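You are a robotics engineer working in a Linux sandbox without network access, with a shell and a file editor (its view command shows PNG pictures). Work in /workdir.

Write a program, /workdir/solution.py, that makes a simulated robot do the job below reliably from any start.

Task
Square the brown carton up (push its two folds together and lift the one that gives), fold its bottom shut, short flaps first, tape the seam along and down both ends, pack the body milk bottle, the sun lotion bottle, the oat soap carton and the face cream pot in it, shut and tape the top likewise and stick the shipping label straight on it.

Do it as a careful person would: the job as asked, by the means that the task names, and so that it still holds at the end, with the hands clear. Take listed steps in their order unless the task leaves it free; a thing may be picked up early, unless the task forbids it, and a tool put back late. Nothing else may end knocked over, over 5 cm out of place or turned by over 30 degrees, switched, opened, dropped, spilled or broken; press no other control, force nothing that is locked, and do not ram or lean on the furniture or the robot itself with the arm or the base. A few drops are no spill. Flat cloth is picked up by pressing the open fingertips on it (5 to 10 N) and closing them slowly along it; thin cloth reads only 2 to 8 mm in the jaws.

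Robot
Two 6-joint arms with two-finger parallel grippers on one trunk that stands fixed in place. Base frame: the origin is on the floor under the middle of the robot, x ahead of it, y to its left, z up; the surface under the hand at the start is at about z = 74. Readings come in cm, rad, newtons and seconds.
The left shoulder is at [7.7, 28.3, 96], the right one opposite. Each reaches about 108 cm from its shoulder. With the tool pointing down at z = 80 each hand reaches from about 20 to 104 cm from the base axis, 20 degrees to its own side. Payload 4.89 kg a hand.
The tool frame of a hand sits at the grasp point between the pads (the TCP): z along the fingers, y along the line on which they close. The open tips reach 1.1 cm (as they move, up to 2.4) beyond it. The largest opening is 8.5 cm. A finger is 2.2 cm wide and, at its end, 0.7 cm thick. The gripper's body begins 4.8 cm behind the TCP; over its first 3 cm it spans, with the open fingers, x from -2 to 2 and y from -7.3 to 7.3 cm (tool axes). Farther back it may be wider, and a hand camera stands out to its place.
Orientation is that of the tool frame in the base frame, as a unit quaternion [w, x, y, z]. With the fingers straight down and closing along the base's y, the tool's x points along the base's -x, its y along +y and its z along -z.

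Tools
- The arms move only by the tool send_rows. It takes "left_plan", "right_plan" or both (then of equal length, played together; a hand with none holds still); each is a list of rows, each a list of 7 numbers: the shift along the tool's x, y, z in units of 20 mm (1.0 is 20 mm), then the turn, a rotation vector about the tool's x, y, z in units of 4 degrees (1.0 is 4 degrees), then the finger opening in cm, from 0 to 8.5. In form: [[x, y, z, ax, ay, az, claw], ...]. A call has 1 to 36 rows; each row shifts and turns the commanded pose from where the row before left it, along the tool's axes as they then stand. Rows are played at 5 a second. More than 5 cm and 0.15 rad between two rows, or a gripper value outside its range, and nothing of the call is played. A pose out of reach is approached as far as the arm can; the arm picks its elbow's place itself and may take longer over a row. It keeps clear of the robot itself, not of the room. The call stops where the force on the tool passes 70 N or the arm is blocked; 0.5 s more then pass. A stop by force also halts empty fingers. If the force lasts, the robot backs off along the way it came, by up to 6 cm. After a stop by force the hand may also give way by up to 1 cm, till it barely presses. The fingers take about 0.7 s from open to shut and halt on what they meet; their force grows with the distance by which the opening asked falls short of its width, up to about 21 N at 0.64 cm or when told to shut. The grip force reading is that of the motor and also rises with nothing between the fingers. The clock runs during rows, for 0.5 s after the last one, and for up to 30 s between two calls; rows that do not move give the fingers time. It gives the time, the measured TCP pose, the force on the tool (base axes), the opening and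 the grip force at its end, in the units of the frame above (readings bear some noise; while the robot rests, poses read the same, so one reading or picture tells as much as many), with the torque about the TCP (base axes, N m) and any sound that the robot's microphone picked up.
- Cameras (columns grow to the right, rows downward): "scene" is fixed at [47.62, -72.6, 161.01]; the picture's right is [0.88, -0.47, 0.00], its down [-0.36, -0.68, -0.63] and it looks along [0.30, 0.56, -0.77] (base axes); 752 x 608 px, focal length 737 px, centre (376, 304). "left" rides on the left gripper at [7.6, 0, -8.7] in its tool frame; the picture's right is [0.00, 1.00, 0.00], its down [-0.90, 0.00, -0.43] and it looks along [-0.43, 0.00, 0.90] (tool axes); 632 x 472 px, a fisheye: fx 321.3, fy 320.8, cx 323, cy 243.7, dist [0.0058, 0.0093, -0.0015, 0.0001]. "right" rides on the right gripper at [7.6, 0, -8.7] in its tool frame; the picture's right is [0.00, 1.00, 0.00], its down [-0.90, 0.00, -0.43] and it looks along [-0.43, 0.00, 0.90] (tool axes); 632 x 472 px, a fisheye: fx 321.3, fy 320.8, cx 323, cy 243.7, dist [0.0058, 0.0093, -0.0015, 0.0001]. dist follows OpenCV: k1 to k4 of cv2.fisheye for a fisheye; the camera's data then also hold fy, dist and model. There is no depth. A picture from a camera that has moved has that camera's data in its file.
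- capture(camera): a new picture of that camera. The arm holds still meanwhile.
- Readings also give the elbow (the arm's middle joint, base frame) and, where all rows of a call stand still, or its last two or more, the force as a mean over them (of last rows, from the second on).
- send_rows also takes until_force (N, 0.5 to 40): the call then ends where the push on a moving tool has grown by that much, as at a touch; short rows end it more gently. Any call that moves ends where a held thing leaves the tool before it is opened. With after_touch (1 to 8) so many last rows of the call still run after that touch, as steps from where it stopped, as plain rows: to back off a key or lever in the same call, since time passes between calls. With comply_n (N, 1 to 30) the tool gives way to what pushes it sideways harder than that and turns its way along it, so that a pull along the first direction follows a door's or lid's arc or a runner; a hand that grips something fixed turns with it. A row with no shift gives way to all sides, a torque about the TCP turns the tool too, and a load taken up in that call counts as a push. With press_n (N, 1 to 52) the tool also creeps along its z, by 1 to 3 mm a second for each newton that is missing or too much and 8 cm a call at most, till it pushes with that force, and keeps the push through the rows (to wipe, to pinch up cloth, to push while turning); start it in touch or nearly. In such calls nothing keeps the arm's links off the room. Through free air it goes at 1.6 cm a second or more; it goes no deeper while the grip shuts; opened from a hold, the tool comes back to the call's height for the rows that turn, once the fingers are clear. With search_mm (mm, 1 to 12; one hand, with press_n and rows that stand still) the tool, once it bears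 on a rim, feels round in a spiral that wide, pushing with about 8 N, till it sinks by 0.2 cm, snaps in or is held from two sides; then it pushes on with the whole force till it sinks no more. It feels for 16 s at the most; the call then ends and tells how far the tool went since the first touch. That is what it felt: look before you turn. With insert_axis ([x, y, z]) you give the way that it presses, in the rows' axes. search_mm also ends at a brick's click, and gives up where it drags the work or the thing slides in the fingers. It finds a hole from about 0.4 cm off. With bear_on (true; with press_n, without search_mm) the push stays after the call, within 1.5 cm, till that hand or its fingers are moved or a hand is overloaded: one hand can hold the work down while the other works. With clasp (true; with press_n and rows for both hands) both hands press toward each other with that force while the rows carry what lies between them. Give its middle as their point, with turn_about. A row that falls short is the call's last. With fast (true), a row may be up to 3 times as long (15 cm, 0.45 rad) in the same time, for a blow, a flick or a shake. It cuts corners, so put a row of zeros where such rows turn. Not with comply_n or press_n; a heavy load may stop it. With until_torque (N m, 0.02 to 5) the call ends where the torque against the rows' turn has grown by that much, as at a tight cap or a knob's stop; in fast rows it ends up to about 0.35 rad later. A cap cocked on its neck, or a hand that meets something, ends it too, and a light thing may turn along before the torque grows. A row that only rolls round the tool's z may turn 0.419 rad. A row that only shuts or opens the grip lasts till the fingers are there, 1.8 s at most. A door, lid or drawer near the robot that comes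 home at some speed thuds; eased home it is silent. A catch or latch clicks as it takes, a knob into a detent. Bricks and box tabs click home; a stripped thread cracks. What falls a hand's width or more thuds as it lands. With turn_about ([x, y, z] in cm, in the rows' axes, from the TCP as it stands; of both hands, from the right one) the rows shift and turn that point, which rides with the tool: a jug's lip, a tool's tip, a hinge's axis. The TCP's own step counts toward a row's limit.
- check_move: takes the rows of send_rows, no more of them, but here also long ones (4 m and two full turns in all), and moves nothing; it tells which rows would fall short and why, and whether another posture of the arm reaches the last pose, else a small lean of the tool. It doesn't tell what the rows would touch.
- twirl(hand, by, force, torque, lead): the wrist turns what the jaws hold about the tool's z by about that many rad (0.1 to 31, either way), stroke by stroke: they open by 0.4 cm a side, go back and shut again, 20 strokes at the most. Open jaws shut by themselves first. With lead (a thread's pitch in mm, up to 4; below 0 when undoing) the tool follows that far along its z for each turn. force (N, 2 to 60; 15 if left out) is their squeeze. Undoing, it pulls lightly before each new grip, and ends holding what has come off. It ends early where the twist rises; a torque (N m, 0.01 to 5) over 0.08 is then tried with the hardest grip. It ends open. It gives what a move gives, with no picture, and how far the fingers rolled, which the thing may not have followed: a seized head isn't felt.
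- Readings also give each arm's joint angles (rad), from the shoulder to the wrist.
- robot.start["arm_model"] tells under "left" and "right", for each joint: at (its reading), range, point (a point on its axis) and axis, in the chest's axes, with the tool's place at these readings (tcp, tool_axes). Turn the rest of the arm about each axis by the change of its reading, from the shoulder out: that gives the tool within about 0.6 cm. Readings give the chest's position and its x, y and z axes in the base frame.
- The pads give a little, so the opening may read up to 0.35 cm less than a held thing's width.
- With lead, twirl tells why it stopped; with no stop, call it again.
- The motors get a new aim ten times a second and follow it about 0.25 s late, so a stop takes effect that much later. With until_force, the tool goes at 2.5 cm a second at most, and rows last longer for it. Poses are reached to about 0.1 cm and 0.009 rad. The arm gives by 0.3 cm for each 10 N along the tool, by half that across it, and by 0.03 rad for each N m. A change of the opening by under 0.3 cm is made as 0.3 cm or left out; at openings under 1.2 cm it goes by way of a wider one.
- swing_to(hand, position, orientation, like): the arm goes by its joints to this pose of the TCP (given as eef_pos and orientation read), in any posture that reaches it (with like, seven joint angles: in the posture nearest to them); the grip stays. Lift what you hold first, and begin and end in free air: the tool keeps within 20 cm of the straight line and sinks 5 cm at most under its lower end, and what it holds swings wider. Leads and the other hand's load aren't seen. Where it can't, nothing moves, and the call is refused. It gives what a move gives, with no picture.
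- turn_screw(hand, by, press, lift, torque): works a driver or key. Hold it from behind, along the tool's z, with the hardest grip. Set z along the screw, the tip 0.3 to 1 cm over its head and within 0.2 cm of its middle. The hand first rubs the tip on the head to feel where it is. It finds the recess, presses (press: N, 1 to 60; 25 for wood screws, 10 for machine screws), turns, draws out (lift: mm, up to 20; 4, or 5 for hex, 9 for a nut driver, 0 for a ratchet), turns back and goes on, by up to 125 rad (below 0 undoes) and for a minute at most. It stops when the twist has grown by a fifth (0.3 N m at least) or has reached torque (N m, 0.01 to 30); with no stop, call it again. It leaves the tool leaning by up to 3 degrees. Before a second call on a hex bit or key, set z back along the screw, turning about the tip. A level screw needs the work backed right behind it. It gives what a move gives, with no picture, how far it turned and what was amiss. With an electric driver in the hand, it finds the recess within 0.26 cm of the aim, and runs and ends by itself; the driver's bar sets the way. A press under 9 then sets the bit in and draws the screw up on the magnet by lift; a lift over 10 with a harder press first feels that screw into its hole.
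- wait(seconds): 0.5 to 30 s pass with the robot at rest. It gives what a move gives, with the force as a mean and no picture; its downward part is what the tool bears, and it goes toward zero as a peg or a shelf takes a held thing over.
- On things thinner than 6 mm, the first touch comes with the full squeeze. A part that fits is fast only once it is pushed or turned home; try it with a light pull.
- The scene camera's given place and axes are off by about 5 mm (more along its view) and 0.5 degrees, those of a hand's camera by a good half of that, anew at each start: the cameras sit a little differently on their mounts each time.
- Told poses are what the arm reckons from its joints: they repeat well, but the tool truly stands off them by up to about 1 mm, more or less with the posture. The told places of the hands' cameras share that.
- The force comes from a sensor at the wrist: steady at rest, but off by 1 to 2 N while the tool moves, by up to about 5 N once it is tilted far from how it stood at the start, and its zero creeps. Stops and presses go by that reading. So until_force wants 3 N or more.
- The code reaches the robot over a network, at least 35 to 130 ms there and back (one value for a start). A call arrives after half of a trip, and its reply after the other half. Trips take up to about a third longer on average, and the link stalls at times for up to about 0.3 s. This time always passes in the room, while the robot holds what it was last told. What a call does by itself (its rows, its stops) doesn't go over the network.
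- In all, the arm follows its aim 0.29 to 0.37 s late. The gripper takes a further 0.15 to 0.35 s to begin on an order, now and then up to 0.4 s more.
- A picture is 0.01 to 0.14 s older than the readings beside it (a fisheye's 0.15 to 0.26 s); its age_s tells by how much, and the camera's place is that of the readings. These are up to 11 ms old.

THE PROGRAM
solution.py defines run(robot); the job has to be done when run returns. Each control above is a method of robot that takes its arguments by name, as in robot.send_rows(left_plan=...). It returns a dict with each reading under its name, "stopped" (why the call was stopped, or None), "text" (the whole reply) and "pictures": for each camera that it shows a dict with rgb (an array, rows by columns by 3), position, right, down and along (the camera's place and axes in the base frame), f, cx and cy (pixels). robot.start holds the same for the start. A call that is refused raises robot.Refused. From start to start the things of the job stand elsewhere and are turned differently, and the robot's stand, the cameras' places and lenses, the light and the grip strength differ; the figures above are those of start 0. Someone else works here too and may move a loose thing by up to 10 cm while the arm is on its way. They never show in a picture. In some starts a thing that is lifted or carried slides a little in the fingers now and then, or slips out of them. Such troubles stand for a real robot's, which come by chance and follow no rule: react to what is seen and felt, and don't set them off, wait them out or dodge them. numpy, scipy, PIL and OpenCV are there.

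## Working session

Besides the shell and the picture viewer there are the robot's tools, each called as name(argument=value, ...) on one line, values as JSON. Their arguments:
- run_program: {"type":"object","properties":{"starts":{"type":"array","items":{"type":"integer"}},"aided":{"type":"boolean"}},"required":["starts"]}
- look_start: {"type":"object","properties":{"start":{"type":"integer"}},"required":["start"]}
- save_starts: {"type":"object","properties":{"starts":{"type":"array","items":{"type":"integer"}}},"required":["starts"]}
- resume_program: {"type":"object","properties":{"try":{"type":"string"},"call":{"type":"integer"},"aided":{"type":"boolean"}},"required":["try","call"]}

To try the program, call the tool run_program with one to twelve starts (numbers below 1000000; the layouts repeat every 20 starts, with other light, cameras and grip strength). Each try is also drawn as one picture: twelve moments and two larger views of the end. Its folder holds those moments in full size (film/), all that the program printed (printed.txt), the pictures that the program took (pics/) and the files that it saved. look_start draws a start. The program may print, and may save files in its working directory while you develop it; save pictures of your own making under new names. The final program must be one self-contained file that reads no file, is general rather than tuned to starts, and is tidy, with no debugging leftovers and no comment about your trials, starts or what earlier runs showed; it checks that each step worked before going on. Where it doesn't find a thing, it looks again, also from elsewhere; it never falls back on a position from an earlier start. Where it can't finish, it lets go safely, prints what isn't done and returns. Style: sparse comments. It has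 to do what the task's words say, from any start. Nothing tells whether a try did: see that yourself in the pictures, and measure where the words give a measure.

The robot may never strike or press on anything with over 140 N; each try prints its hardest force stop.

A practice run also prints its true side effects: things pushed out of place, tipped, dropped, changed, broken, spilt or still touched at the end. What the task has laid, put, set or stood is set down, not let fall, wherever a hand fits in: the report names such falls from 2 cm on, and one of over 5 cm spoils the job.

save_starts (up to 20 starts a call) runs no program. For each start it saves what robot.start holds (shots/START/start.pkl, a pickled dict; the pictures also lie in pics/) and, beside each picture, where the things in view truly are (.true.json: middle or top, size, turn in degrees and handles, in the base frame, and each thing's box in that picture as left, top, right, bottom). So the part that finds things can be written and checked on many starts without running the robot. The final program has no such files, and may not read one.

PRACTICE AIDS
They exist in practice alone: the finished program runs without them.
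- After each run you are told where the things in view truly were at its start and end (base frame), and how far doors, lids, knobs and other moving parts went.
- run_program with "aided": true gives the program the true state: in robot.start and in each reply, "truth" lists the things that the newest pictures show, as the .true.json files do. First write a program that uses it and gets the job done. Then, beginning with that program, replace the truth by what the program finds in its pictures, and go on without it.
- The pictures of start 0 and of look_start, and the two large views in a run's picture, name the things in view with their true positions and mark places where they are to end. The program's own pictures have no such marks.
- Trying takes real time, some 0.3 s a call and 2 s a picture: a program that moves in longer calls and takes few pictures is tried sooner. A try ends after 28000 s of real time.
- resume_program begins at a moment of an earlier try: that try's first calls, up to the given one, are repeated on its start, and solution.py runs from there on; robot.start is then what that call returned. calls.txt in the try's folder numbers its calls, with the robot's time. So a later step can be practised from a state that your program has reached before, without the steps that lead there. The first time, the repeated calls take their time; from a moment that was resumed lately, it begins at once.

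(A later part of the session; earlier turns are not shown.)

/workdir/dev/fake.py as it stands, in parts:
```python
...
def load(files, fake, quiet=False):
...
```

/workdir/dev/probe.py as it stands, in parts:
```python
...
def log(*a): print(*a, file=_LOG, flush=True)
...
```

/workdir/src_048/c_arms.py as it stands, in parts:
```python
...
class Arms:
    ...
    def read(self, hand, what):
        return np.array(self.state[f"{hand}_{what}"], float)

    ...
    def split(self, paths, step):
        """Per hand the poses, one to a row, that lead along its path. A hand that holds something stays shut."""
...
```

run_program(starts=[216,219,210], aided=true)

```text
start 216: the program ran to its end; ended at 921 s after 460 calls; force stops 0; side effects: none; picture: runs/050_start216/film.png
truly, at the start (base frame, cm): brown carton middle [58.9, 8.6, 74.2], turned -12.0 degrees; body milk bottle middle [50.2, 44.4, 75.7], turned -1.0 degrees; brown carton inside top [57.9, 4.2, 81.8], turned -12.0 degrees; sun lotion bottle middle [58.6, 44.3, 75.7], turned -1.0 degrees; oat soap carton middle [49.9, 30.4, 75.9], turned -1.0 degrees; face cream pot middle [58.3, 30.2, 76.4], turned -1.0 degrees; shipping label middle [56.8, -47.2, 81.5], turned -120.0 degrees; brown carton left bottom flap middle [53.6, 1.0, 74.8], turned to 0.0 degrees (shut 90.0, open 0.0); yellow kit tray middle [54.3, 37.8, 74.9], turned -1.0 degrees; brown carton front bottom flap middle [57.0, -0.1, 74.2], turned to 0.0 degrees (shut 90.0, open 0.0); brown carton back bottom flap middle [71.6, -3.3, 75.1], turned to 0.0 degrees (shut 90.0, open 0.0); brown carton left wall middle [55.4, 9.3, 74.8], turned to 2.0 degrees (shut 90.0, open 0.0); red tape gun middle [67.2, -24.4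, 76.9], turned -22.0 degrees; brown carton right bottom flap middle [75.1, -3.7, 74.4], turned to -0.0 degrees (shut 90.0, open 0.0); brown carton back wall middle [73.5, 5.4, 75.1], turned to 178.0 degrees (shut 90.0, open 0.0); brown carton left top flap middle [57.2, 17.6, 74.8], turned to 0.0 degrees (shut 90.0, open 0.0)
truly, at the end (base frame, cm): brown carton middle [60.1, -13.5, 86.6], turned -9.0 degrees; body milk bottle middle [50.2, 44.4, 75.7], turned -1.0 degrees; brown carton inside top [61.3, -6.0, 91.1], turned -9.0 degrees; sun lotion bottle middle [58.6, 44.3, 75.7], turned -1.0 degrees; oat soap carton middle [49.9, 30.4, 75.9], turned -1.0 degrees; face cream pot middle [58.3, 30.2, 76.4], turned -1.0 degrees; shipping label middle [56.8, -47.2, 81.5], turned -120.0 degrees; brown carton front top flap middle [60.1, -13.5, 77.8], turned to 1.0 degrees (shut 90.0, open 0.0); red tape gun middle [66.3, -23.5, 76.9], turned -17.0 degrees; brown carton front bottom flap middle [60.7, -9.8, 91.7], turned to 90.3 degrees (shut 90.0, open 0.0); brown carton left bottom flap middle [53.7, -4.6, 91.3], turned to 90.2 degrees (shut 90.0, open 0.0); brown carton back bottom flap middle [61.2, -2.0, 91.7], turned to 90.3 degrees (shut 90.0, open 0.0); brown carton right bottom flap middle [68.2, -7.2, 91.2], turned to 91.1 degrees (shut 90.0, open 0.0); brown carton left wall middle [49.9, -4.2, 86.6], turned to 92.4 degrees (shut 90.0, open 0.0); brown carton right wall middle [72.0, -7.6, 86.6], turned to 92.4 degrees (shut 90.0, open 0.0); brown carton back wall middle [61.8, 1.7, 86.6], turned to 87.6 degrees (shut 90.0, open 0.0)
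truly, parts that move: brown carton left bottom flap turns from 90 (shut) to 0 (open) degrees: 0 at the start, 0 to 148.6 on the way, 90.2 at the end; brown carton front bottom flap turns from 90 (shut) to 0 (open) degrees: 0 at the start, 0 to 90.5 on the way, 90.3 at the end; brown carton back bottom flap turns from 90 (shut) to 0 (open) degrees: 0 at the start, 0 to 90.4 on the way, 90.3 at the end; brown carton left wall turns from 90 (shut) to 0 (open) degrees: 2 at the start, 2 to 135 on the way, 92.4 at the end; brown carton right bottom flap turns from 90 (shut) to 0 (open) degrees: -0 at the start, -0.2 to 150.2 on the way, 91.1 at the end; brown carton back wall turns from 90 (shut) to 0 (open) degrees: 178 at the start, 45 to 178 on the way, 87.6 at the end; brown carton left top flap turns from 90 (shut) to 0 (open) degrees: 0 at the start, 0 to 0.6 on the way, 0.1 at the end; brown carton back top flap turns from 90 (shut) to 0 (open) degrees: 0 at the start, -5 to 1.6 on the way, -0.6 at the end
Trying again: the roller doesn't bear on the carton
Trying again: the roller doesn't bear on the carton
Trying again: the roller doesn't bear on the carton
Trying again: the roller doesn't bear on the carton
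Could not tape the bottom: the roller doesn't bear on the carton.
Not done: tape the bottom; put the tape gun back; tip the carton on its end; set it upright; spread the top flaps; pack the body milk bottle; pack the sun lotion bottle; pack the oat soap carton; pack the face cream pot; fold the top's short flaps; fold the top's long flaps; tape the top; put the tape gun back; lay the label on; press the label down; take the hands away.

start 219: the program ran to its end; ended at 881 s after 409 calls; force stops 0; side effects: none; picture: runs/050_start219/film.png
truly, at the start (base frame, cm): brown carton middle [54.8, 6.2, 74.2], turned -90.0 degrees; body milk bottle middle [60.8, 31.9, 75.7], turned 95.0 degrees; brown carton inside top [50.3, 6.2, 81.8], turned -90.0 degrees; sun lotion bottle middle [60.1, 40.3, 75.7], turned 95.0 degrees; oat soap carton middle [74.8, 33.2, 75.9], turned 95.0 degrees; face cream pot middle [74.1, 41.6, 76.4], turned 95.0 degrees; shipping label middle [56.3, -44.0, 81.5], turned -90.0 degrees; brown carton back wall middle [54.8, -8.8, 75.1], turned to 178.0 degrees (shut 90.0, open 0.0); brown carton back top flap middle [63.7, -8.8, 75.1], turned to 0.0 degrees (shut 90.0, open 0.0); brown carton back bottom flap middle [45.9, -8.8, 75.1], turned to 0.0 degrees (shut 90.0, open 0.0); yellow kit tray middle [67.0, 36.7, 74.9], turned 95.0 degrees; brown carton front top flap middle [63.7, 6.2, 74.2], turned to 0.0 degrees (shut 90.0, open 0.0); brown carton left wall middle [54.8, 9.7, 74.8], turned to 2.0 degrees (shut 90.0, open 0.0); brown carton front bottom flap middle [45.9, 6.2, 74.2], turned to 0.0 degrees (shut 90.0, open 0.0); red tape gun middle [56.8, -29.5, 76.9], turned 0.0 degrees; brown carton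 left top flap middle [63.3, 9.7, 74.8], turned to 0.0 degrees (shut 90.0, open 0.0)
truly, at the end (base frame, cm): brown carton middle [57.2, -7.0, 79.2], turned 159.0 degrees; shipping label middle [59.3, -2.8, 84.5], turned -112.0 degrees; brown carton back top flap middle [60.8, 4.0, 84.3], turned to 90.2 degrees (shut 90.0, open 0.0); brown carton left top flap middle [66.5, -2.5, 83.9], turned to 89.9 degrees (shut 90.0, open 0.0); brown carton front top flap middle [58.6, -3.4, 84.3], turned to 90.3 degrees (shut 90.0, open 0.0); brown carton back wall middle [62.2, 7.6, 79.2], turned to 92.5 degrees (shut 90.0, open 0.0); brown carton right top flap middle [52.9, 3.1, 83.9], turned to 89.9 degrees (shut 90.0, open 0.0); red tape gun middle [56.8, -29.7, 76.9], turned 0.0 degrees; brown carton left wall middle [70.1, -3.8, 79.2], turned to 87.5 degrees (shut 90.0, open 0.0)
truly, parts that move: brown carton back wall turns from 90 (shut) to 0 (open) degrees: 178 at the start, 45.6 to 178 on the way, 92.5 at the end; brown carton back top flap turns from 90 (shut) to 0 (open) degrees: 0 at the start, -105 to 90.3 on the way, 90.2 at the end; brown carton back bottom flap turns from 90 (shut) to 0 (open) degrees: 0 at the start, 0 to 90.3 on the way, 90 at the end; brown carton front top flap turns from 90 (shut) to 0 (open) degrees: 0 at the start, -106.2 to 90.3 on the way, 90.3 at the end; brown carton left wall turns from 90 (shut) to 0 (open) degrees: 2 at the start, 2 to 134.4 on the way, 87.5 at the end; brown carton front bottom flap turns from 90 (shut) to 0 (open) degrees: 0 at the start, 0 to 90.3 on the way, 90 at the end; brown carton left top flap turns from 90 (shut) to 0 (open) degrees: 0 at the start, 0 to 146.8 on the way, 89.9 at the end;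 brown carton left bottom flap turns from 90 (shut) to 0 (open) degrees: 0 at the start, -0.3 to 149.6 on the way, 89.7 at the end
The carton is packed, taped and labelled.

start 210: the program ran to its end; ended at 963 s after 455 calls; force stops 0; side effects: none; picture: runs/050_start210/film.png
truly, at the start (base frame, cm): body milk bottle middle [87.5, 38.8, 75.7], turned -98.0 degrees; brown carton inside top [70.2, 7.8, 81.8], turned -75.0 degrees; sun lotion bottle middle [86.3, 30.5, 75.7], turned -98.0 degrees; oat soap carton middle [73.6, 40.9, 75.9], turned -98.0 degrees; face cream pot middle [72.4, 32.6, 76.4], turned -98.0 degrees; shipping label middle [77.4, -46.7, 81.5], turned -119.0 degrees; red tape gun middle [77.5, -30.4, 76.9], turned 0.0 degrees; brown carton right bottom flap middle [71.2, -11.1, 74.4], turned to -0.0 degrees (shut 90.0, open 0.0); brown carton back bottom flap middle [69.9, -7.8, 75.1], turned to 0.0 degrees (shut 90.0, open 0.0); brown carton right wall middle [79.4, -8.9, 74.4], turned to 2.0 degrees (shut 90.0, open 0.0); brown carton back wall middle [78.5, -5.5, 75.1], turned to 178.0 degrees (shut 90.0, open 0.0); brown carton right top flap middle [87.6, -6.6, 74.4], turned to -0.0 degrees (shut 90.0, open 0.0); label feeder middle [79.6, -47.9, 77.7], turned -119.0 degrees; brown carton back top flap middle [87.0, -3.1, 75.1], turned to 0.0 degrees (shut 90.0, open 0.0); yellow kit tray middle [80.4, 35.6, 74.9], turned -98.0 degrees; brown carton front bottom flap middle [66.0, 6.6, 74.2], turned to 0.0 degrees (shut 90.0, open 0.0)
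truly, at the end (base frame, cm): brown carton middle [68.3, -7.3, 79.2], turned 160.0 degrees; shipping label middle [69.9, -3.1, 84.5], turned -112.0 degrees; brown carton back top flap middle [71.7, 3.8, 84.3], turned to 90.2 degrees (shut 90.0, open 0.0); brown carton front top flap middle [69.6, -3.7, 84.3], turned to 90.3 degrees (shut 90.0, open 0.0); brown carton left top flap middle [77.5, -2.6, 83.9], turned to 89.9 degrees (shut 90.0, open 0.0); brown carton right top flap middle [63.8, 2.8, 83.9], turned to 90.0 degrees (shut 90.0, open 0.0); brown carton back wall middle [73.0, 7.4, 79.2], turned to 92.5 degrees (shut 90.0, open 0.0); red tape gun middle [78.2, -30.1, 76.9], turned 2.0 degrees; brown carton left wall middle [81.2, -3.8, 79.2], turned to 87.5 degrees (shut 90.0, open 0.0); brown carton right wall middle [60.2, 3.9, 79.2], turned to 87.5 degrees (shut 90.0, open 0.0)
truly, parts that move: brown carton right bottom flap turns from 90 (shut) to 0 (open) degrees: -0 at the start, -0.2 to 150.2 on the way, 89.7 at the end; brown carton back bottom flap turns from 90 (shut) to 0 (open) degrees: 0 at the start, -0.2 to 90.3 on the way, 90 at the end; brown carton right wall turns from 90 (shut) to 0 (open) degrees: 2 at the start, 2 to 135 on the way, 87.5 at the end; brown carton back wall turns from 90 (shut) to 0 (open) degrees: 178 at the start, 45 to 178 on the way, 92.5 at the end; brown carton right top flap turns from 90 (shut) to 0 (open) degrees: -0 at the start, -0 to 148.5 on the way, 90 at the end; brown carton back top flap turns from 90 (shut) to 0 (open) degrees: 0 at the start, -105.5 to 90.3 on the way, 90.2 at the end; brown carton front bottom flap turns from 90 (shut) to 0 (open) degrees: 0 at the start, -0.4 to 90.3 on the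 way, 90 at the end; brown carton left wall turns from 90 (shut) to 0 (open) degrees: 2 at the start, 2 to 135 on the way, 87.5 at the end
Trying again: the thing slipped out of the fingers
The carton is packed, taped and labelled.
```

```bash
cd /workdir; sed -n '/^STEP 6 /,$p' runs/050_start216/log.txt | sed 's/C([0-9. -]*)//; s/ Fb90 Bb90//' | cut -c1-190 | head -62; grep "^GUN" runs/050_start216/log.txt | tr '\n' ';'
```

```text
STEP 6 tape the bottom: call 98, 247 s
  #99 252s find:116 r(65.1 -22.9 101.0) F(-0.3 0.2 0.2) g8.5 -18/90 mid(59.35 0.00 86.60) W87 Fb53 Bb53 Lb90 Rb91 Ft2 
  #100 253s find:117 wait  -18/90 mid(59.35 0.00 86.60) W87 Fb53 Bb53 Lb90 Rb91 Ft2 
SEE #101 find:117 tape gun: (71.0 -25.2 -21.3) share 0.87 true (70.6 -25.0 -22.0) err(0.44 0.02 0.71) (0.1s)
  #102 257s tape:561 l(52.0 3.2 99.8) F(0.8 -0.2 1.4) g8.5 -18/90 mid(59.35 0.00 86.60) W87 Fb53 Bb53 Lb90 Rb91 
  #103 260s tape:562 l(51.8 3.2 93.7) F(1.7 -0.2 17.0) g7.2 -18/90 mid(59.35 0.00 86.60) W88 Lb90 Rb91 Ft2 
  #104 263s take_gun:396 r(61.0 -23.9 83.9) F(0.2 -0.6 -0.9) g8.5 -18/90 mid(59.35 0.00 86.60) W87 Lb90 Rb91 Ft2 
  #105 264s take_gun:397 wait l(51.8 3.2 93.7) F(1.4 -0.6 16.7) g7.2 -18/90 mid(59.35 0.00 86.60) W87 Lb90 Rb91 Ft2 
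SEE #106 take_gun:397 tape gun: (71.0 -24.8 -20.2) share 0.90 true (70.6 -25.0 -22.0) err(0.30 0.38 1.77) (0.1s)
  #107 268s take_gun:401 r(61.0 -23.8 76.9) F(0.6 0.0 -1.1) g5.0 -18/90 mid(59.35 0.00 86.60) W87 Lb90 Rb91 Ft2 
  #108 269s take_gun:403 r(61.0 -23.8 76.9) F(0.7 -0.7 -0.9) g2.2 -18/90 mid(59.35 0.00 86.60) W87 Lb90 Rb91 Ft2 
  #109 270s take_gun:403 wait l(51.8 3.2 93.7) F(1.3 -0.4 16.8) g7.2 -18/90 mid(59.35 0.00 86.60) W87 Lb90 Rb91 Ft2 
  #110 275s take_gun:404 r(61.1 -23.9 105.5) F(0.2 -0.7 -5.2) g2.2 -18/90 mid(59.35 0.00 86.60) W87 Lb90 Rb91 
  #111 279s lay_tape:495 r(77.9 -6.0 121.2) F(2.1 1.0 -9.1) g2.2 -18/90 mid(59.35 0.10 86.60) W87 Lb90 Rb91 
  #112 281s lay_tape:497 r(77.0 -5.6 114.2) F(2.2 1.5 -8.3) g2.2 -18/90 mid(59.40 0.10 86.60) W87 Lb90 Rb91 
  #113 282s see_roller:476 wait l(51.9 3.3 93.7) F(-1.2 0.1 17.1) g7.2 r(77.0 -5.6 114.2) F(2.1 1.2 -8.2) g2.2 -18/90 mid(59.40 0.10 86.60) W87 Lb90 Rb91 
FIT #114 see_roller:485 (15.26 19.40) share 0.82 | -18/90 mid(59.40 0.10 86.60) W87 Lb90 Rb91 (0.0s)
GUN true sag 12.9 grip (-20.16 3.53 -0.09)
  #115 283s lay_tape:497 r(77.0 -5.6 113.3) F(2.3 1.5 -8.0) g2.2 -18/90 mid(59.40 0.10 86.60) W87 Lb90 Rb91 
  #116 284s see_roller:476 wait l(51.9 3.3 93.7) F(-1.1 -0.1 17.1) g7.2 r(77.0 -5.6 113.3) F(2.0 1.2 -8.0) g2.2 -18/90 mid(59.40 0.10 86.60) W87 Lb90 Rb91 
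FIT #117 see_roller:485 (14.94 19.35) share 0.80 | -18/90 mid(59.40 0.10 86.60) W87 Lb90 Rb91 (0.0s)
GUN true sag 13.2 grip (-20.14 3.55 -0.11)
  #118 286s roll:504 r(76.9 -5.6 105.3) F(1.9 1.3 -8.2) g2.2 -18/90 mid(59.40 0.10 86.60) W87 Lb90 Rb91 
  #119 288s lay_tape:520 wait l(51.9 3.3 93.7) F(-1.1 0.1 17.1) g7.2 r(77.0 -5.6 105.2) F(1.9 1.1 -8.4) g2.2 -18/90 mid(59.40 0.10 86.60) W87 Lb90 Rb91 
  #120 290s roll:504 r(73.7 -4.5 105.2) F(7.4 -0.4 -8.4) g2.2 -18/90 mid(59.40 0.10 86.60) W87 Lb90 Rb91 
  #121 291s bear:511 wait l(51.9 3.3 93.7) F(-1.4 0.3 17.3) g7.2 r(73.7 -4.5 105.2) F(7.2 -0.2 -8.1) g2.2 -18/90 mid(59.40 0.10 86.60) W87 Lb90 Rb91 
  #122 292s roll:504 r(73.5 -4.4 105.4) F(7.9 -0.8 -8.9) g2.2 -18/90 mid(59.35 0.10 86.60) W87 Lb90 Rb91 
  #123 293s bear:511 wait l(51.9 3.3 93.7) F(-1.6 0.3 17.3) g7.3 r(73.5 -4.4 105.4) F(8.0 -0.7 -8.8) g2.2 -18/90 mid(59.35 0.10 86.60) W87 Lb90 Rb91 
STOP #124 297s roll:504 of 14 rows: None heard rip, rip
  #124 297s roll:504 r(69.5 -3.1 111.2) F(7.4 -1.0 -9.5) g2.2 -18/90 mid(59.30 0.10 86.70) W87 Lb90 Rb91 ['heard:rip, rip']
STOP #125 299s roll:504 of 9 rows: None heard rip
  #125 299s roll:504 r(68.3 -2.6 112.6) F(6.0 -0.1 -6.8) g2.2 -18/90 mid(59.35 0.10 86.60) W87 Lb90 Rb91 ['heard:rip']
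  #126 300s roll:504 r(67.5 -2.4 112.6) F(9.0 -0.3 -6.1) g2.3 -18/90 mid(59.30 0.00 86.60) W88 Lb90 Rb91 
  #127 302s bear:511 wait l(51.9 3.3 93.7) F(-1.6 0.8 17.2) g7.3 r(67.5 -2.4 112.6) F(8.8 -0.6 -6.3) g2.3 -18/90 mid(59.30 0.00 86.60) W88 Lb90 Rb91 
  #128 302s roll:504 r(67.5 -2.3 112.5) F(8.4 -0.3 -2.8) g2.3 -18/90 mid(59.30 0.00 86.60) W88 Lb90 Rb91 
  #129 304s bear:511 wait l(51.9 3.3 93.7) F(-1.4 0.6 17.1) g7.2 r(67.5 -2.4 112.5) F(8.2 -0.3 -2.9) g2.3 -18/90 mid(59.30 0.00 86.60) W88 Lb90 Rb91 
  #130 304s roll:504 r(67.5 -2.4 112.5) F(7.9 -0.3 -1.1) g2.3 -18/90 mid(59.30 0.00 86.60) W88 Lb90 Rb91 
  #131 306s bear:511 wait l(51.9 3.3 93.7) F(-1.2 0.4 17.1) g7.2 r(67.5 -2.4 112.5) F(7.9 -0.2 -0.9) g2.3 -18/90 mid(59.30 0.00 86.60) W88 Lb90 Rb91 
  #132 308s roll:504 r(60.6 0.1 112.4) F(3.8 0.4 1.3) g2.7 -18/90 mid(59.30 0.00 86.60) W88 Lb90 Rb91 
STOP #133 310s lay_tape:530 of 23 rows: stopped in row 3 (left hand): the held thing left the tool; the commanded pose is now the measured one heard None
  #134 311s lay_tape:530 wait r(60.5 0.1 112.8) F(3.0 0.4 -0.7) g2.4 -18/90 mid(59.30 0.00 86.60) W88 Lb90 Rb91 
  #135 316s lay_tape:530 l(63.2 6.5 96.7) F(-0.9 1.1 1.3) g5.0 -19/90 mid(59.20 -0.45 86.60) W88 Lb91 Rb91 Bt-2 
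  #136 319s lay_tape:532 l(63.4 6.5 93.9) F(-0.5 0.5 13.7) g4.9 -19/90 mid(59.10 -0.65 86.60) W88 Lb91 Rb91 Bt-4 
STOP #137 326s roll:504 of 30 rows: None heard snap
  #137 326s roll:504 r(37.1 8.7 106.1) F(2.1 0.6 -2.9) g2.4 -19/90 mid(59.10 -0.60 86.60) W88 Lb91 Rb91 Bt-3 ['heard:snap']
  #138 329s roll:504 r(33.0 10.1 102.9) F(2.3 2.1 -1.2) g2.6 -19/90 mid(59.10 -0.60 86.60) W88 Lb91 Rb91 Bt-3 
  #139 330s lay_tape:535 wait l(63.4 6.6 93.8) F(-0.1 2.0 13.7) g4.9 r(33.0 10.1 102.9) F(2.4 2.1 -1.0) g2.6 -19/90 mid(59.10 -0.60 86.60) W88 Lb91 Rb91 Bt-3 
  #140 332s roll:504 r(34.7 9.6 103.1) F(1.8 1.3 -3.2) g2.6 -19/90 mid(59.10 -0.60 86.60) W88 Lb91 Rb91 Bt-3 
  #141 333s bear:511 wait l(63.4 6.6 93.8) F(-0.1 2.0 13.8) g5.0 r(34.7 9.5 103.1) F(1.4 1.2 -3.0) g2.6 -19/90 mid(59.10 -0.60 86.60) W88 Lb91 Rb91 Bt-3 
  #142 334s roll:504 r(35.1 9.4 103.1) F(1.3 1.1 -2.8) g2.6 -19/90 mid(59.10 -0.60 86.60) W88 Lb91 Rb91 Bt-3 
  #143 335s bear:511 wait l(63.4 6.6 93.8) F(-0.1 1.9 13.8) g4.9 r(35.1 9.4 103.1) F(1.3 1.1 -2.6) g2.6 -19/90 mid(59.10 -0.60 86.60) W88 Lb91 Rb91 Bt-3 
  #144 336s roll:504 r(35.5 9.2 103.1) F(1.7 1.4 -2.4) g2.6 -19/90 mid(59.10 -0.60 86.60) W88 Lb91 Rb91 Bt-3 
  #145 338s bear:511 wait l(63.4 6.6 93.8) F(-0.1 1.9 13.8) g4.9 r(35.5 9.2 103.1) F(1.5 1.3 -2.5) g2.6 -19/90 mid(59.10 -0.60 86.60) W88 Lb91 Rb91 Bt-3 
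  #146 339s roll:504 r(36.0 9.0 103.1) F(1.3 1.3 -2.2) g2.6 -19/90 mid(59.10 -0.60 86.60) W88 Lb91 Rb91 Bt-3 
  #147 340s bear:511 wait l(63.4 6.6 93.8) F(-0.1 1.9 13.8) g4.9 r(36.0 9.0 103.1) F(1.4 1.4 -2.3) g2.6 -19/90 mid(59.10 -0.60 86.60) W88 Lb91 Rb91 Bt-3 
FAILED #147 bear:516: the roller doesn't bear on the carton
  #148 342s let_go:75 l(63.4 6.7 94.0) F(-1.1 0.6 1.2) g6.5 -19/90 mid(59.20 -0.40 86.60) W88 Lb91 Rb91 Bt-2 
  #149 344s let_go:77 l(63.6 7.4 106.0) F(-1.5 0.9 0.2) g6.5 -19/90 mid(59.20 -0.40 86.60) W88 Lb91 Rb91 
  #150 345s let_go:77 r(36.2 9.1 111.0) F(2.6 1.0 -9.7) g2.2 -19/90 mid(59.25 -0.20 86.60) W88 Lb91 Rb91 
  #151 351s put_back:85 r(60.6 -23.7 81.3) F(0.4 -0.2 -5.4) g2.2 -19/90 mid(59.25 -0.20 86.60) Lb91 Rb91 Ft2 
  #152 354s put_back:86 r(60.5 -23.7 77.0) F(0.3 0.0 -0.9) g2.2 -19/90 mid(59.25 -0.20 86.60) Lb91 Rb91 Ft2 ['stopped in row 11 (right hand): the force on the tool changed by as much as was 
  #153 356s put_back:87 r(60.5 -23.7 77.0) F(0.5 -0.1 -0.7) g5.0 -19/90 mid(59.25 -0.20 86.60) Lb91 Rb91 Ft2 
GUN true sag 12.9 grip (-20.16 3.53 -0.09);GUN true sag 13.2 grip (-20.14 3.55 -0.11);GUN true sag 11.6 grip (-20.26 3.46 -0.21);GUN true sag 10.9 grip (-20.28 3.53 -0.21);GUN true sag 11.5 grip (-20.26 3.51 -0.19);GUN true sag 11.3 grip (-20.15 3.52 -0.16);GUN true sag 11.7 grip (-20.10 3.45 -0.18);GUN true sag 11.1 grip (-20.09 3.52 -0.15);GUN true sag 14.7 grip (-20.12 3.47 0.04);GUN true sag 14.7 grip (-20.06 3.46 0.11);GUN true sag 14.8 grip (-20.08 3.51 0.09);GUN true sag 10.5 grip (-20.89 3.44 -0.17);GUN true sag 11.0 grip (-20.82 3.51 -0.24);GUN true sag 10.3 grip (-20.85 3.49 -0.18);
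```

```bash
cd /workdir; cat > dev/tp.py <<'E'
import sys,re,glob,numpy as np
for pat in sys.argv[1:]:
  for d in sorted(glob.glob('runs/'+pat)):
    try: L=open(d+'/log.txt').read().split('\n')
    except: continue
    out=[];on=False;free=None
    for l in L:
        if l.startswith('GUN true'): out=[l.split()[3]]; on=True; free=None
        m=re.match(r'  #\d+ \d+s (roll|bear|lay_tape):\d+ (wait)?.*r\(([^)]*)\) F\(([^)]*)\) g([\d.]+)',l)
        if on and m:
            F=np.array(m.group(4).split(),float); Fd=-(F[0]*.94-F[1]*.34)
            if m.group(1)=='lay_tape' and m.group(2) and free is None: free=(Fd,F[2]); continue
            if free and m.group(1)=='roll': out.append('%.0f,%.0f%s'%(Fd-free[0],F[2]-free[1],'' if m.group(5)=='2.2' else '[%s]'%m.group(5)))
        if on and 'put_back' in l: print(d[5:],' '.join(out)); on=False
E
python3 dev/tp.py '050*' '047*' '046*' '04[01]*' | cut -c1-200
```

```text
050_start210 4.5 -6,0 -5,-1 -1,5 -1,10 -1,8 -0,5 1,-2 6,-1 7,-1 6,-1 1,-1
050_start210 2.8 -6,-0 -5,1 -0,1 -1,6 -1,5 -0,4 0,-2 8,-1 7,-1 0,-2
050_start216 13.2 -6,0 -6,-0 -6,-1 -4,2 -7,2[2.3] -7,6[2.3] -6,7[2.3] -2,10[2.7] -0,6[2.4] -0,7[2.6] 0,5[2.6] 1,6[2.6] 0,6[2.6] 1,6[2.6]
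050_start216 11.5 -4,-0 -6,0 -5,-1 -4,2 -6,5 -6,7 -1,8[2.6] -1,3[2.4] -0,-2 0,-2 1,-2 1,-1 1,-2 -0,-1
050_start216 11.1 -3,-0 -6,0 -5,-1 -4,3 -5,7 -2,12[2.5] -1,3[2.4] 11,14[2.4] 6,7[2.5] -0,-2 3,-1 3,-1
050_start216 14.8 -5,-0 -6,-1 -5,-2 -4,1 -6,4 -6,6 -2,10[2.6] -2,2[2.4] 2,7[2.5] 3,5[2.4] -1,-2 1,-2 1,-2
050_start216 10.3 -3,0 -5,0 -6,-0[2.3] -5,-1[2.3] -5,1 -7,4[2.3] -6,4[2.3] -7,3[2.3] -7,0[2.3]
050_start219 11.0 -6,0 -4,-1 -3,5 -1,10 -1,9 -1,8 -1,1 6,2[2.3] 5,1[2.3] 0,-0
050_start219 11.7 -5,-1 -6,-0 -5,1[2.3] -1,4 -2,8 -1,9 -1,8 0,2 6,1[2.4] 5,2[2.4] 1,-0
047_start10 10.6
047_start12 10.2 -8,-0 -7,-1[2.3] -3,6 -2,11 -1,7 -1,6 -2,4 -1,-1 6,-0 5,0 -0,-1
047_start12 9.9 -7,-2 -7,0 -1,3 -1,7 -1,7 -2,6 -1,-1 5,-0 6,0 -0,-1
047_start17 10.6 -6,-0 -5,-1 -3,3 -1,9 -1,8 0,5 1,-1 7,-0[2.3] 6,-1[2.3] 1,-0
047_start19 11.5
047_start19 11.6
047_start3 10.2 -6,-0 -7,-1 -6,-1 -3,5 -2,10 -1,9 -0,7 0,1 8,1[2.3] 5,1[2.3] 0,-0
047_start6 10.4 -7,-1 -6,-2 -3,6 -3,11 -2,8 -2,6 -1,5 -1,-1 6,-0 5,0 -0,-1
046_start112 11.7 -6,1[2.3] -5,-0[2.3] -3,3[2.3] -2,12[2.3] -2,9[2.3] -1,6[2.3] -1,6 0,0 6,-0[2.4] 6,-0[2.4] 6,-0[2.4] 5,0[2.4] -1,-1
046_start112 11.3 -6,-1[2.3] -5,-1[2.3] -3,6[2.3] -2,11[2.3] -1,8[2.3] -2,7[2.3] 1,5 1,-1 6,-0[2.4] 6,-0[2.4] 5,-0[2.4] 0,-1
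046_start15 9.5 -6,-1 -7,-0[2.3] -5,-1[2.3] -1,7 -1,9 -2,8 -0,7 0,1 5,1[2.3] 6,1[2.3] 6,1[2.3] 6,1[2.3] 6,2[2.4] 0,0
046_start15 10.1 -6,-0 -6,1[2.3] -1,4 -1,9 -1,7 -1,7 -0,1 5,1[2.3] 6,1[2.3] 5,2[2.3] 0,-0
046_start18 9.9 -7,0 -6,0[2.3] -3,4 -1,12 -1,8 -0,7 0,8 1,2 7,1[2.3] 8,2[2.3] 1,0
046_start18 10.2 8,0[2.3] 8,0[2.3] -0,-1
046_start19 19.9
046_start3 9.7 -7,0 -7,-0 -3,5 -2,10 -1,8 -1,7 -0,6 0,1 7,1[2.3] 7,1[2.3] 1,-0
046_start3 9.5 -6,-1 -5,1 -2,4 -1,9 -1,9 0,8 1,1 8,1[2.3] 8,1[2.3] 1,0
046_start9 10.5 -7,0 -5,-1 -2,3 -2,13 -2,8 -1,6 0,6 1,1 9,1[2.3] 8,2[2.3] 1,0
046_start9 9.8 -6,1 -6,0 -6,0 -1,5 -2,14 -2,8 -1,6 1,6 1,1 10,3[2.3] 10,1[2.3] 2,0
040_start0 12.1 -6,-0 -5,-1[2.3] -3,5 -1,11 -1,8 -1,6 -1,4 -2,6 -1,-0 3,0 3,0 3,0 3,0 3,0 -0,-0
040_start0 12.1 -6,-0[2.3] -6,-0[2.3] -2,4 -1,9 -1,9 -1,5 -1,-0 5,0[2.4] 4,0[2.4] -0,-0
040_start14 10.9 -7,-1 -7,-1 -3,5 -2,9 -2,9 -1,4 -1,-0 7,0 7,0[2.3] -0,-1
040_start14 11.1 -7,1 -6,0 -2,4 -2,9 -2,9 -2,5 -1,-0 9,0[2.3] 6,-1[2.3] 6,0[2.3] -1,-1
040_start16 10.9 -6,1 -6,-1 -4,4 -2,11 -2,8 -1,8 -0,5 0,2 5,2[2.4] 6,1[2.4] 0,1
040_start17 10.1 -5,-0 -6,-0[2.3] -5,-2[2.3] -2,5 -1,9 -1,7 1,4 2,-1 6,-1[2.4] 8,-0[2.4] 8,-1[2.4] 1,-1[2.3]
040_start17 10.5 -5,-0 -6,1[2.3] -6,-2[2.3] -3,4 -2,9 -1,8 1,3 1,-2 8,-1[2.4] 7,-1[2.4] 1,-2
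040_start5 9.9 -6,0 -6,-1 -2,3 -2,9 -1,9 -1,5 -1,1 9,2 8,2[2.3] 0,-0
040_start7 9.5 -7,0 -5,-0 -3,4 -1,13 -1,8 -0,7 1,3 3,4 4,-1 6,-0 7,-1 7,0 7,-1
040_start7 8.0 -7,-0 -4,4 1,-1 1,2 1,7 0,6 2,5 3,-0 10,-1 10,-0 2,-1
040_start7 2.9 -6,-1 -5,-2 -3,5 -2,11 -1,8 -0,6 3,2 2,-1 11,-1 11,0[2.3] 1,-1
041_start16 11.8 -6,0 -4,-0 -3,3 -2,11 -1,8 -2,6 1,7 1,1 6,2[2.4] 6,2[2.4] 5,2[2.4] -1,0
041_start16 11.2 -6,-1[2.3] -6,-1[2.3] -3,3 -3,10 -3,8 -1,7 -1,7 -0,0 5,1[2.4] 5,1[2.4] 5,2[2.4] 5,2[2.4] 5,1[2.4] -1,-1
041_start21 13.6
041_start21 9.7 -6,-0 -6,1 -1,4 -1,8 -1,8 -1,7 -1,0 8,1 6,1 0,-0
041_start22 9.6 -6,-0 -6,-1 -4,4 -1,12 -1,8 -1,7 1,6 1,1 9,1[2.3] 8,1[2.3] 1,0
041_start22 11.3 -6,0 -6,-1 -3,3 -1,12 -1,8 -1,8 0,6 2,1 9,1[2.3] 9,1[2.3] 1,0
041_start24 7.4 -6,-0 -7,-0 -5,2 -7,8 -2,11 -1,7 1,-0 9,1 9,0 0,-1
041_start24 2.4 -6,-0 -6,-1 -4,4 -1,13 -2,8 -1,6 -1,5 1,0 10,0[2.3] 9,1[2.3] 0,-1
041_start26 -0.0 -7,1 -6,-2 -2,3 -2,10 -2,9 -1,6 -1,5 -0,-0 7,-0 6,1 1,-1
041_start26 0.3 -6,0 -6,0 1,1 -1,7 -1,7 -1,6 -0,-0 6,1 7,0 0,-0
041_start5 10.0
```

```bash
cd /workdir; python3 - <<'E'
import cv2,glob,re,numpy as np,os
rows=[]
for d in ('050_start216','050_start219','050_start210'):
    L=open('runs/%s/log.txt'%d).read().split('\n'); r=[]
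    for i,l in enumerate(L):
        m=re.match(r'FIT #(\d+) see_roller\S+ \(([^)]*)\)',l)
        if m: r.append((int(m.group(1)),m.group(2),L[i+1][13:30]))
    print(d,r)
    ims=[cv2.resize(cv2.imread('runs/%s/fit_%03d.png'%(d,n)),(260,260),interpolation=cv2.INTER_NEAREST) for n,_,_ in (r[1],r[-1])]
    ps=[f for f in sorted(glob.glob('runs/%s/pics/*_left.png'%d))]
    import json
    ps=[f for f in ps if (lambda j:j['along'][0]>0.6 and not os.path.exists(f.replace('%03d_left'%int(os.path.basename(f)[:3]),'%03d_right'%(int(os.path.basename(f)[:3])+1))))(json.load(open(f[:-4]+'.json')))]
    ims+=[cv2.resize(cv2.imread(f)[360:472,245:385],(325,260),interpolation=cv2.INTER_CUBIC) for f in (ps[1],ps[-1])]
    rows.append(np.hstack(ims))
cv2.imwrite('view/a.png',np.vstack(rows))
E
grep -h -A1 "FIT.*see_roller" runs/04[0167]*/log.txt | grep -v '^--' | paste - - | sed 's/|.*GUN true//; s/FIT #[0-9]* see_roller:[0-9]* //; s/[()]//g' | awk '{printf "%.1f/%.2f ", $1-$6, $2+$8}'
```

```text
050_start216 [(114, '15.26 19.40', '12.9 grip (-20.16'), (117, '14.94 19.35', '13.2 grip (-20.14'), (184, '13.09 19.52', '11.6 grip (-20.26'), (187, '12.58 20.60', '10.9 grip (-20.28'), (190, '12.73 19.44', '11.5 grip (-20.26'), (265, '12.80 19.36', '11.3 grip (-20.15'), (268, '12.61 20.23', '11.7 grip (-20.10'), (271, '12.59 19.27', '11.1 grip (-20.09'), (346, '17.42 19.36', '14.7 grip (-20.12'), (349, '16.81 20.64', '14.7 grip (-20.06'), (352, '16.88 19.19', '14.8 grip (-20.08'), (429, '12.33 20.16', '10.5 grip (-20.89'), (432, '12.09 20.82', '11.0 grip (-20.82'), (435, '12.13 19.96', '10.3 grip (-20.85')]
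050_start219 [(105, '10.38 20.09', '11.0 grip (-20.15'), (108, '10.21 20.08', '11.0 grip (-20.12'), (328, '11.54 20.24', '11.0 grip (-20.27'), (331, '11.39 20.22', '11.7 grip (-20.28')]
050_start210 [(153, '4.81 20.14', '5.3 grip (-20.21 '), (156, '4.85 20.08', '4.5 grip (-20.21 '), (375, '2.38 20.02', '2.0 grip (-20.01 '), (378, '2.94 19.99', '2.8 grip (-20.05 ')]
-0.1/-0.21 0.1/-0.27 0.5/-0.16 0.1/-0.14 -0.6/-0.12 -0.9/-0.13 -0.7/-0.13 -0.6/-0.15 -0.2/-0.34 -0.3/-0.32 -0.9/-0.19 -0.5/-0.09 -0.1/-0.19 -0.8/-0.22 -0.7/0.00 -1.4/-0.31 -0.6/0.25 -0.3/-0.21 -1.2/0.42 -0.4/-0.29 -0.0/-0.24 0.1/-0.26 0.0/-0.35 -0.6/-0.31 -0.1/-0.33 0.7/-0.15 0.5/-0.10 -0.5/-0.09 -0.7/-0.24 0.2/-0.12 -0.1/-0.31 -0.7/-0.39 -0.5/-0.45 -0.2/-0.28 0.2/-0.38 -0.7/-0.14 0.5/-0.17 0.5/-0.20 0.5/0.24 -0.5/-0.03 -0.3/-0.22 -0.7/-0.31 -0.5/-0.21 0.2/-0.17 -0.6/-0.08 -0.3/-0.03 -0.2/-0.04 -0.9/-0.28 -0.7/-0.23 0.3/-0.13 0.8/0.03 0.9/0.03 -0.4/-0.12 -0.2/-0.12 -0.2/-0.10 -0.1/-0.23 -0.6/-0.20 -0.3/-0.16 -0.6/-0.24 -0.5/-0.14 -0.6/-0.12 -0.1/0.02 0.1/0.01 -0.4/0.00 0.2/0.10 -0.3/-0.07 -0.4/-0.27 -0.3/-0.02 -0.2/-0.05 -0.1/-0.01 -0.1/0.00 -0.7/-0.10 -0.5/-0.14 -0.5/-0.16 -1.0/-0.13 
```

View /workdir/view/a.png

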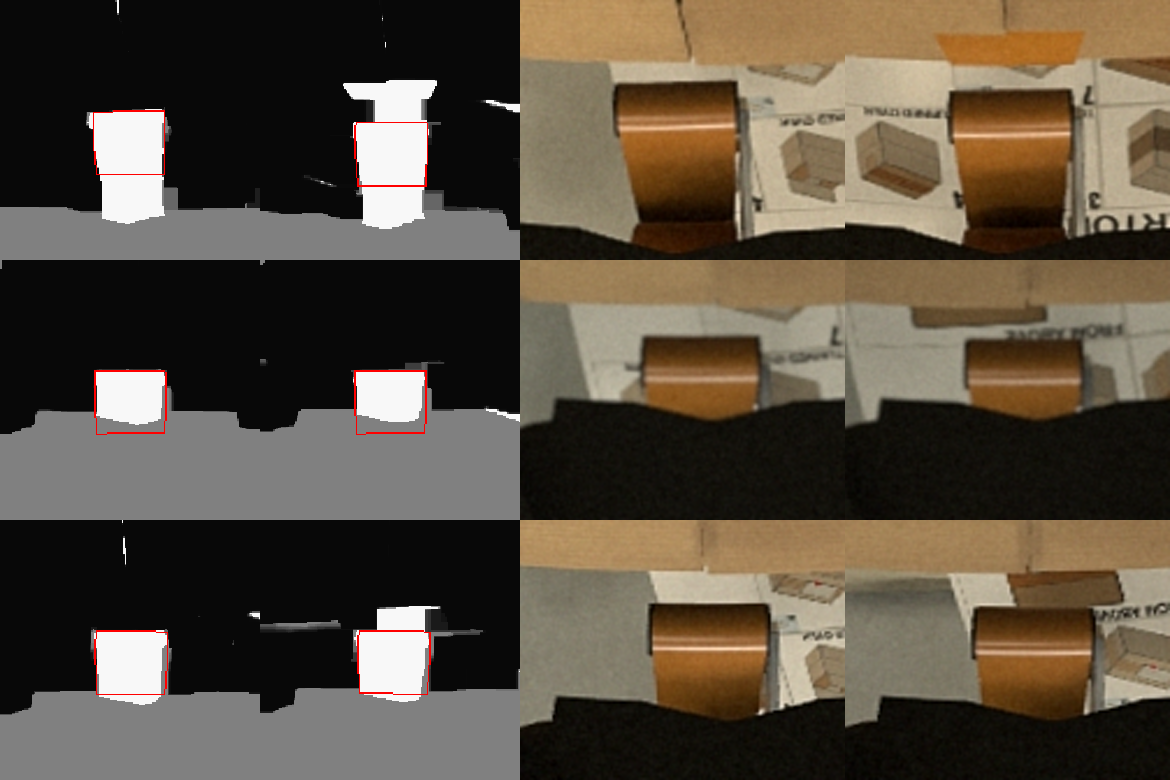

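```bash
cd /workdir; cat > dev/mounts.py <<'E'
import sys,glob,json,cv2
for f in sorted(glob.glob('/workdir/src/[ab]*.py')): exec(compile(open(f).read(),f,'exec'))
np.set_printoptions(precision=2, suppress=True, linewidth=200)
import pickle
def pic(f):
    j=json.load(open(f[:-4]+'.json')); j['rgb']=cv2.imread(f)[...,::-1]; return j
if __name__=='__main__':
    j=pic('runs/050_start216/pics/000_left.png'); print({k:v for k,v in j.items() if k!='rgb'})
    for d in ('050_start216','050_start219','050_start210','047_start12','047_start3','046_start9'):
        S=pickle.load(open('runs/%s/sees.pkl'%d,'rb'))
        print(d,[s[1] for s in S[0][3]])
E
python3 dev/mounts.py; grep "^SEE\|^FIT.*see_carton" runs/050_start216/log.txt | head -16 | sed 's/| C([0-9. -]*)/|/' | cut -c1-150
```

```text
{'position': [51.66, 46.32, 113.91], 'right': [0.0004, 1.0, -0.0], 'down': [0.9024, -0.0003, 0.4309], 'along': [0.4309, -0.0002, -0.9024], 'f': 321.3, 'cx': 323.0, 'cy': 243.7, 'fy': 320.8, 'dist': [0.0058, 0.0093, -0.0015, 0.0001], 'model': 'fisheye', 'age_s': 0.228}
050_start216 [array([-0.  ,  0.87,  0.5 ]), array([ 0.35,  0.01, -0.05])]
050_start219 [array([ 0.32, -0.15,  0.29]), array([0.14, 0.03, 0.09])]
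050_start210 [array([ 0.49, -0.2 , -0.25]), array([ 0.01,  0.32, -0.1 ])]
047_start12 [array([0.36, 0.1 , 0.1 ]), array([-0.1 ,  0.16, -0.21])]
047_start3 [array([ 0.36,  0.16, -0.37]), array([-0.03,  0.35,  0.44])]
046_start9 [array([-0.58,  0.  ,  0.46]), array([-0.31, -0.04, -0.39])]
SEE #4 search:105 flat carton: (65.7 7.3 -12.6) share 0.97 true None  (0.2s)
SEE #4 search:105 tray: (53.5 38.8 -91.4) share 0.91 true None  (0.2s)
SEE #4 search:105 tape gun: (70.6 -25.2 -22.5) share 0.85 true (70.6 -25.0 -22.0) err(0.06 -0.21 -0.47) (0.3s)
SEE #4 search:105 label: (56.7 -47.4 -30.6) share 0.80 true (56.8 -47.2 -30.0) err(0.08 -0.24 -0.62) (0.3s)
SEE #8 search:105 flat carton: (65.7 7.3 -12.5) share 0.97 true None  (0.2s)
SEE #8 search:105 tray: (53.6 38.8 -91.1) share 0.91 true None  (0.3s)
SEE #8 search:105 tape gun: (70.6 -25.2 -22.5) share 0.85 true (70.6 -25.0 -22.0) err(0.09 -0.20 -0.49) (0.2s)
SEE #16 search:105 flat carton: (63.5 0.8 -56.4) share 0.95 true None  (0.1s)
SEE #16 search:105 tray: (53.5 39.0 -90.5) share 0.91 true None  (0.1s)
SEE #16 search:105 tape gun: (70.5 -25.1 -21.5) share 0.85 true (70.6 -25.0 -22.0) err(-0.09 -0.15 0.49) (0.2s)
SEE #24 search:105 flat carton: (65.3 3.6 -96.2) share 0.96 true None  (0.1s)
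SEE #24 search:105 tray: (53.5 38.9 -90.9) share 0.91 true None  (0.1s)
SEE #24 search:105 tape gun: (70.6 -25.2 -22.2) share 0.84 true (70.6 -25.0 -22.0) err(0.03 -0.16 -0.17) (0.2s)
FIT #39 see_carton:143 (65.82 3.25 83.48 -1.29) share 0.93 |  (0.1s)
FIT #39 see_carton:143 (65.81 3.25 83.45 -1.28) share 0.93 |  (0.0s)
FIT #50 see_carton:143 (59.46 0.80 88.99 6.29 -2.33 -1.42 -0.29) share 0.94 |-90/90 mid(59.00 0.10 86.60) W89 (0.3s)
```

save_starts(starts=[216,219,210,200,201,202,203,204,205,206,207,208,209,211,212,213,214,215,217,218])

```text
shots/216: start.pkl, pics/000_scene.true.json, pics/000_right.true.json, pics/000_left.true.json
shots/219: start.pkl, pics/000_scene.true.json, pics/000_right.true.json, pics/000_left.true.json
shots/210: start.pkl, pics/000_scene.true.json, pics/000_right.true.json, pics/000_left.true.json
shots/200: start.pkl, pics/000_scene.true.json, pics/000_right.true.json, pics/000_left.true.json
shots/201: start.pkl, pics/000_scene.true.json, pics/000_right.true.json, pics/000_left.true.json
shots/202: start.pkl, pics/000_scene.true.json, pics/000_right.true.json, pics/000_left.true.json
shots/203: start.pkl, pics/000_scene.true.json, pics/000_right.true.json, pics/000_left.true.json
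shots/204: start.pkl, pics/000_scene.true.json, pics/000_right.true.json, pics/000_left.true.json
shots/205: start.pkl, pics/000_scene.true.json, pics/000_right.true.json, pics/000_left.true.json
shots/206: start.pkl, pics/000_scene.true.json, pics/000_right.true.json, pics/000_left.true.json
shots/207: start.pkl, pics/000_scene.true.json, pics/000_right.true.json, pics/000_left.true.json
shots/208: start.pkl, pics/000_scene.true.json, pics/000_right.true.json, pics/000_left.true.json
shots/209: start.pkl, pics/000_scene.true.json, pics/000_right.true.json, pics/000_left.true.json
shots/211: start.pkl, pics/000_scene.true.json, pics/000_right.true.json, pics/000_left.true.json
shots/212: start.pkl, pics/000_scene.true.json, pics/000_right.true.json, pics/000_left.true.json
shots/213: start.pkl, pics/000_scene.true.json, pics/000_right.true.json, pics/000_left.true.json
shots/214: start.pkl, pics/000_scene.true.json, pics/000_right.true.json, pics/000_left.true.json
shots/215: start.pkl, pics/000_scene.true.json, pics/000_right.true.json, pics/000_left.true.json
shots/217: start.pkl, pics/000_scene.true.json, pics/000_right.true.json, pics/000_left.true.json
shots/218: start.pkl, pics/000_scene.true.json, pics/000_right.true.json, pics/000_left.true.json
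```

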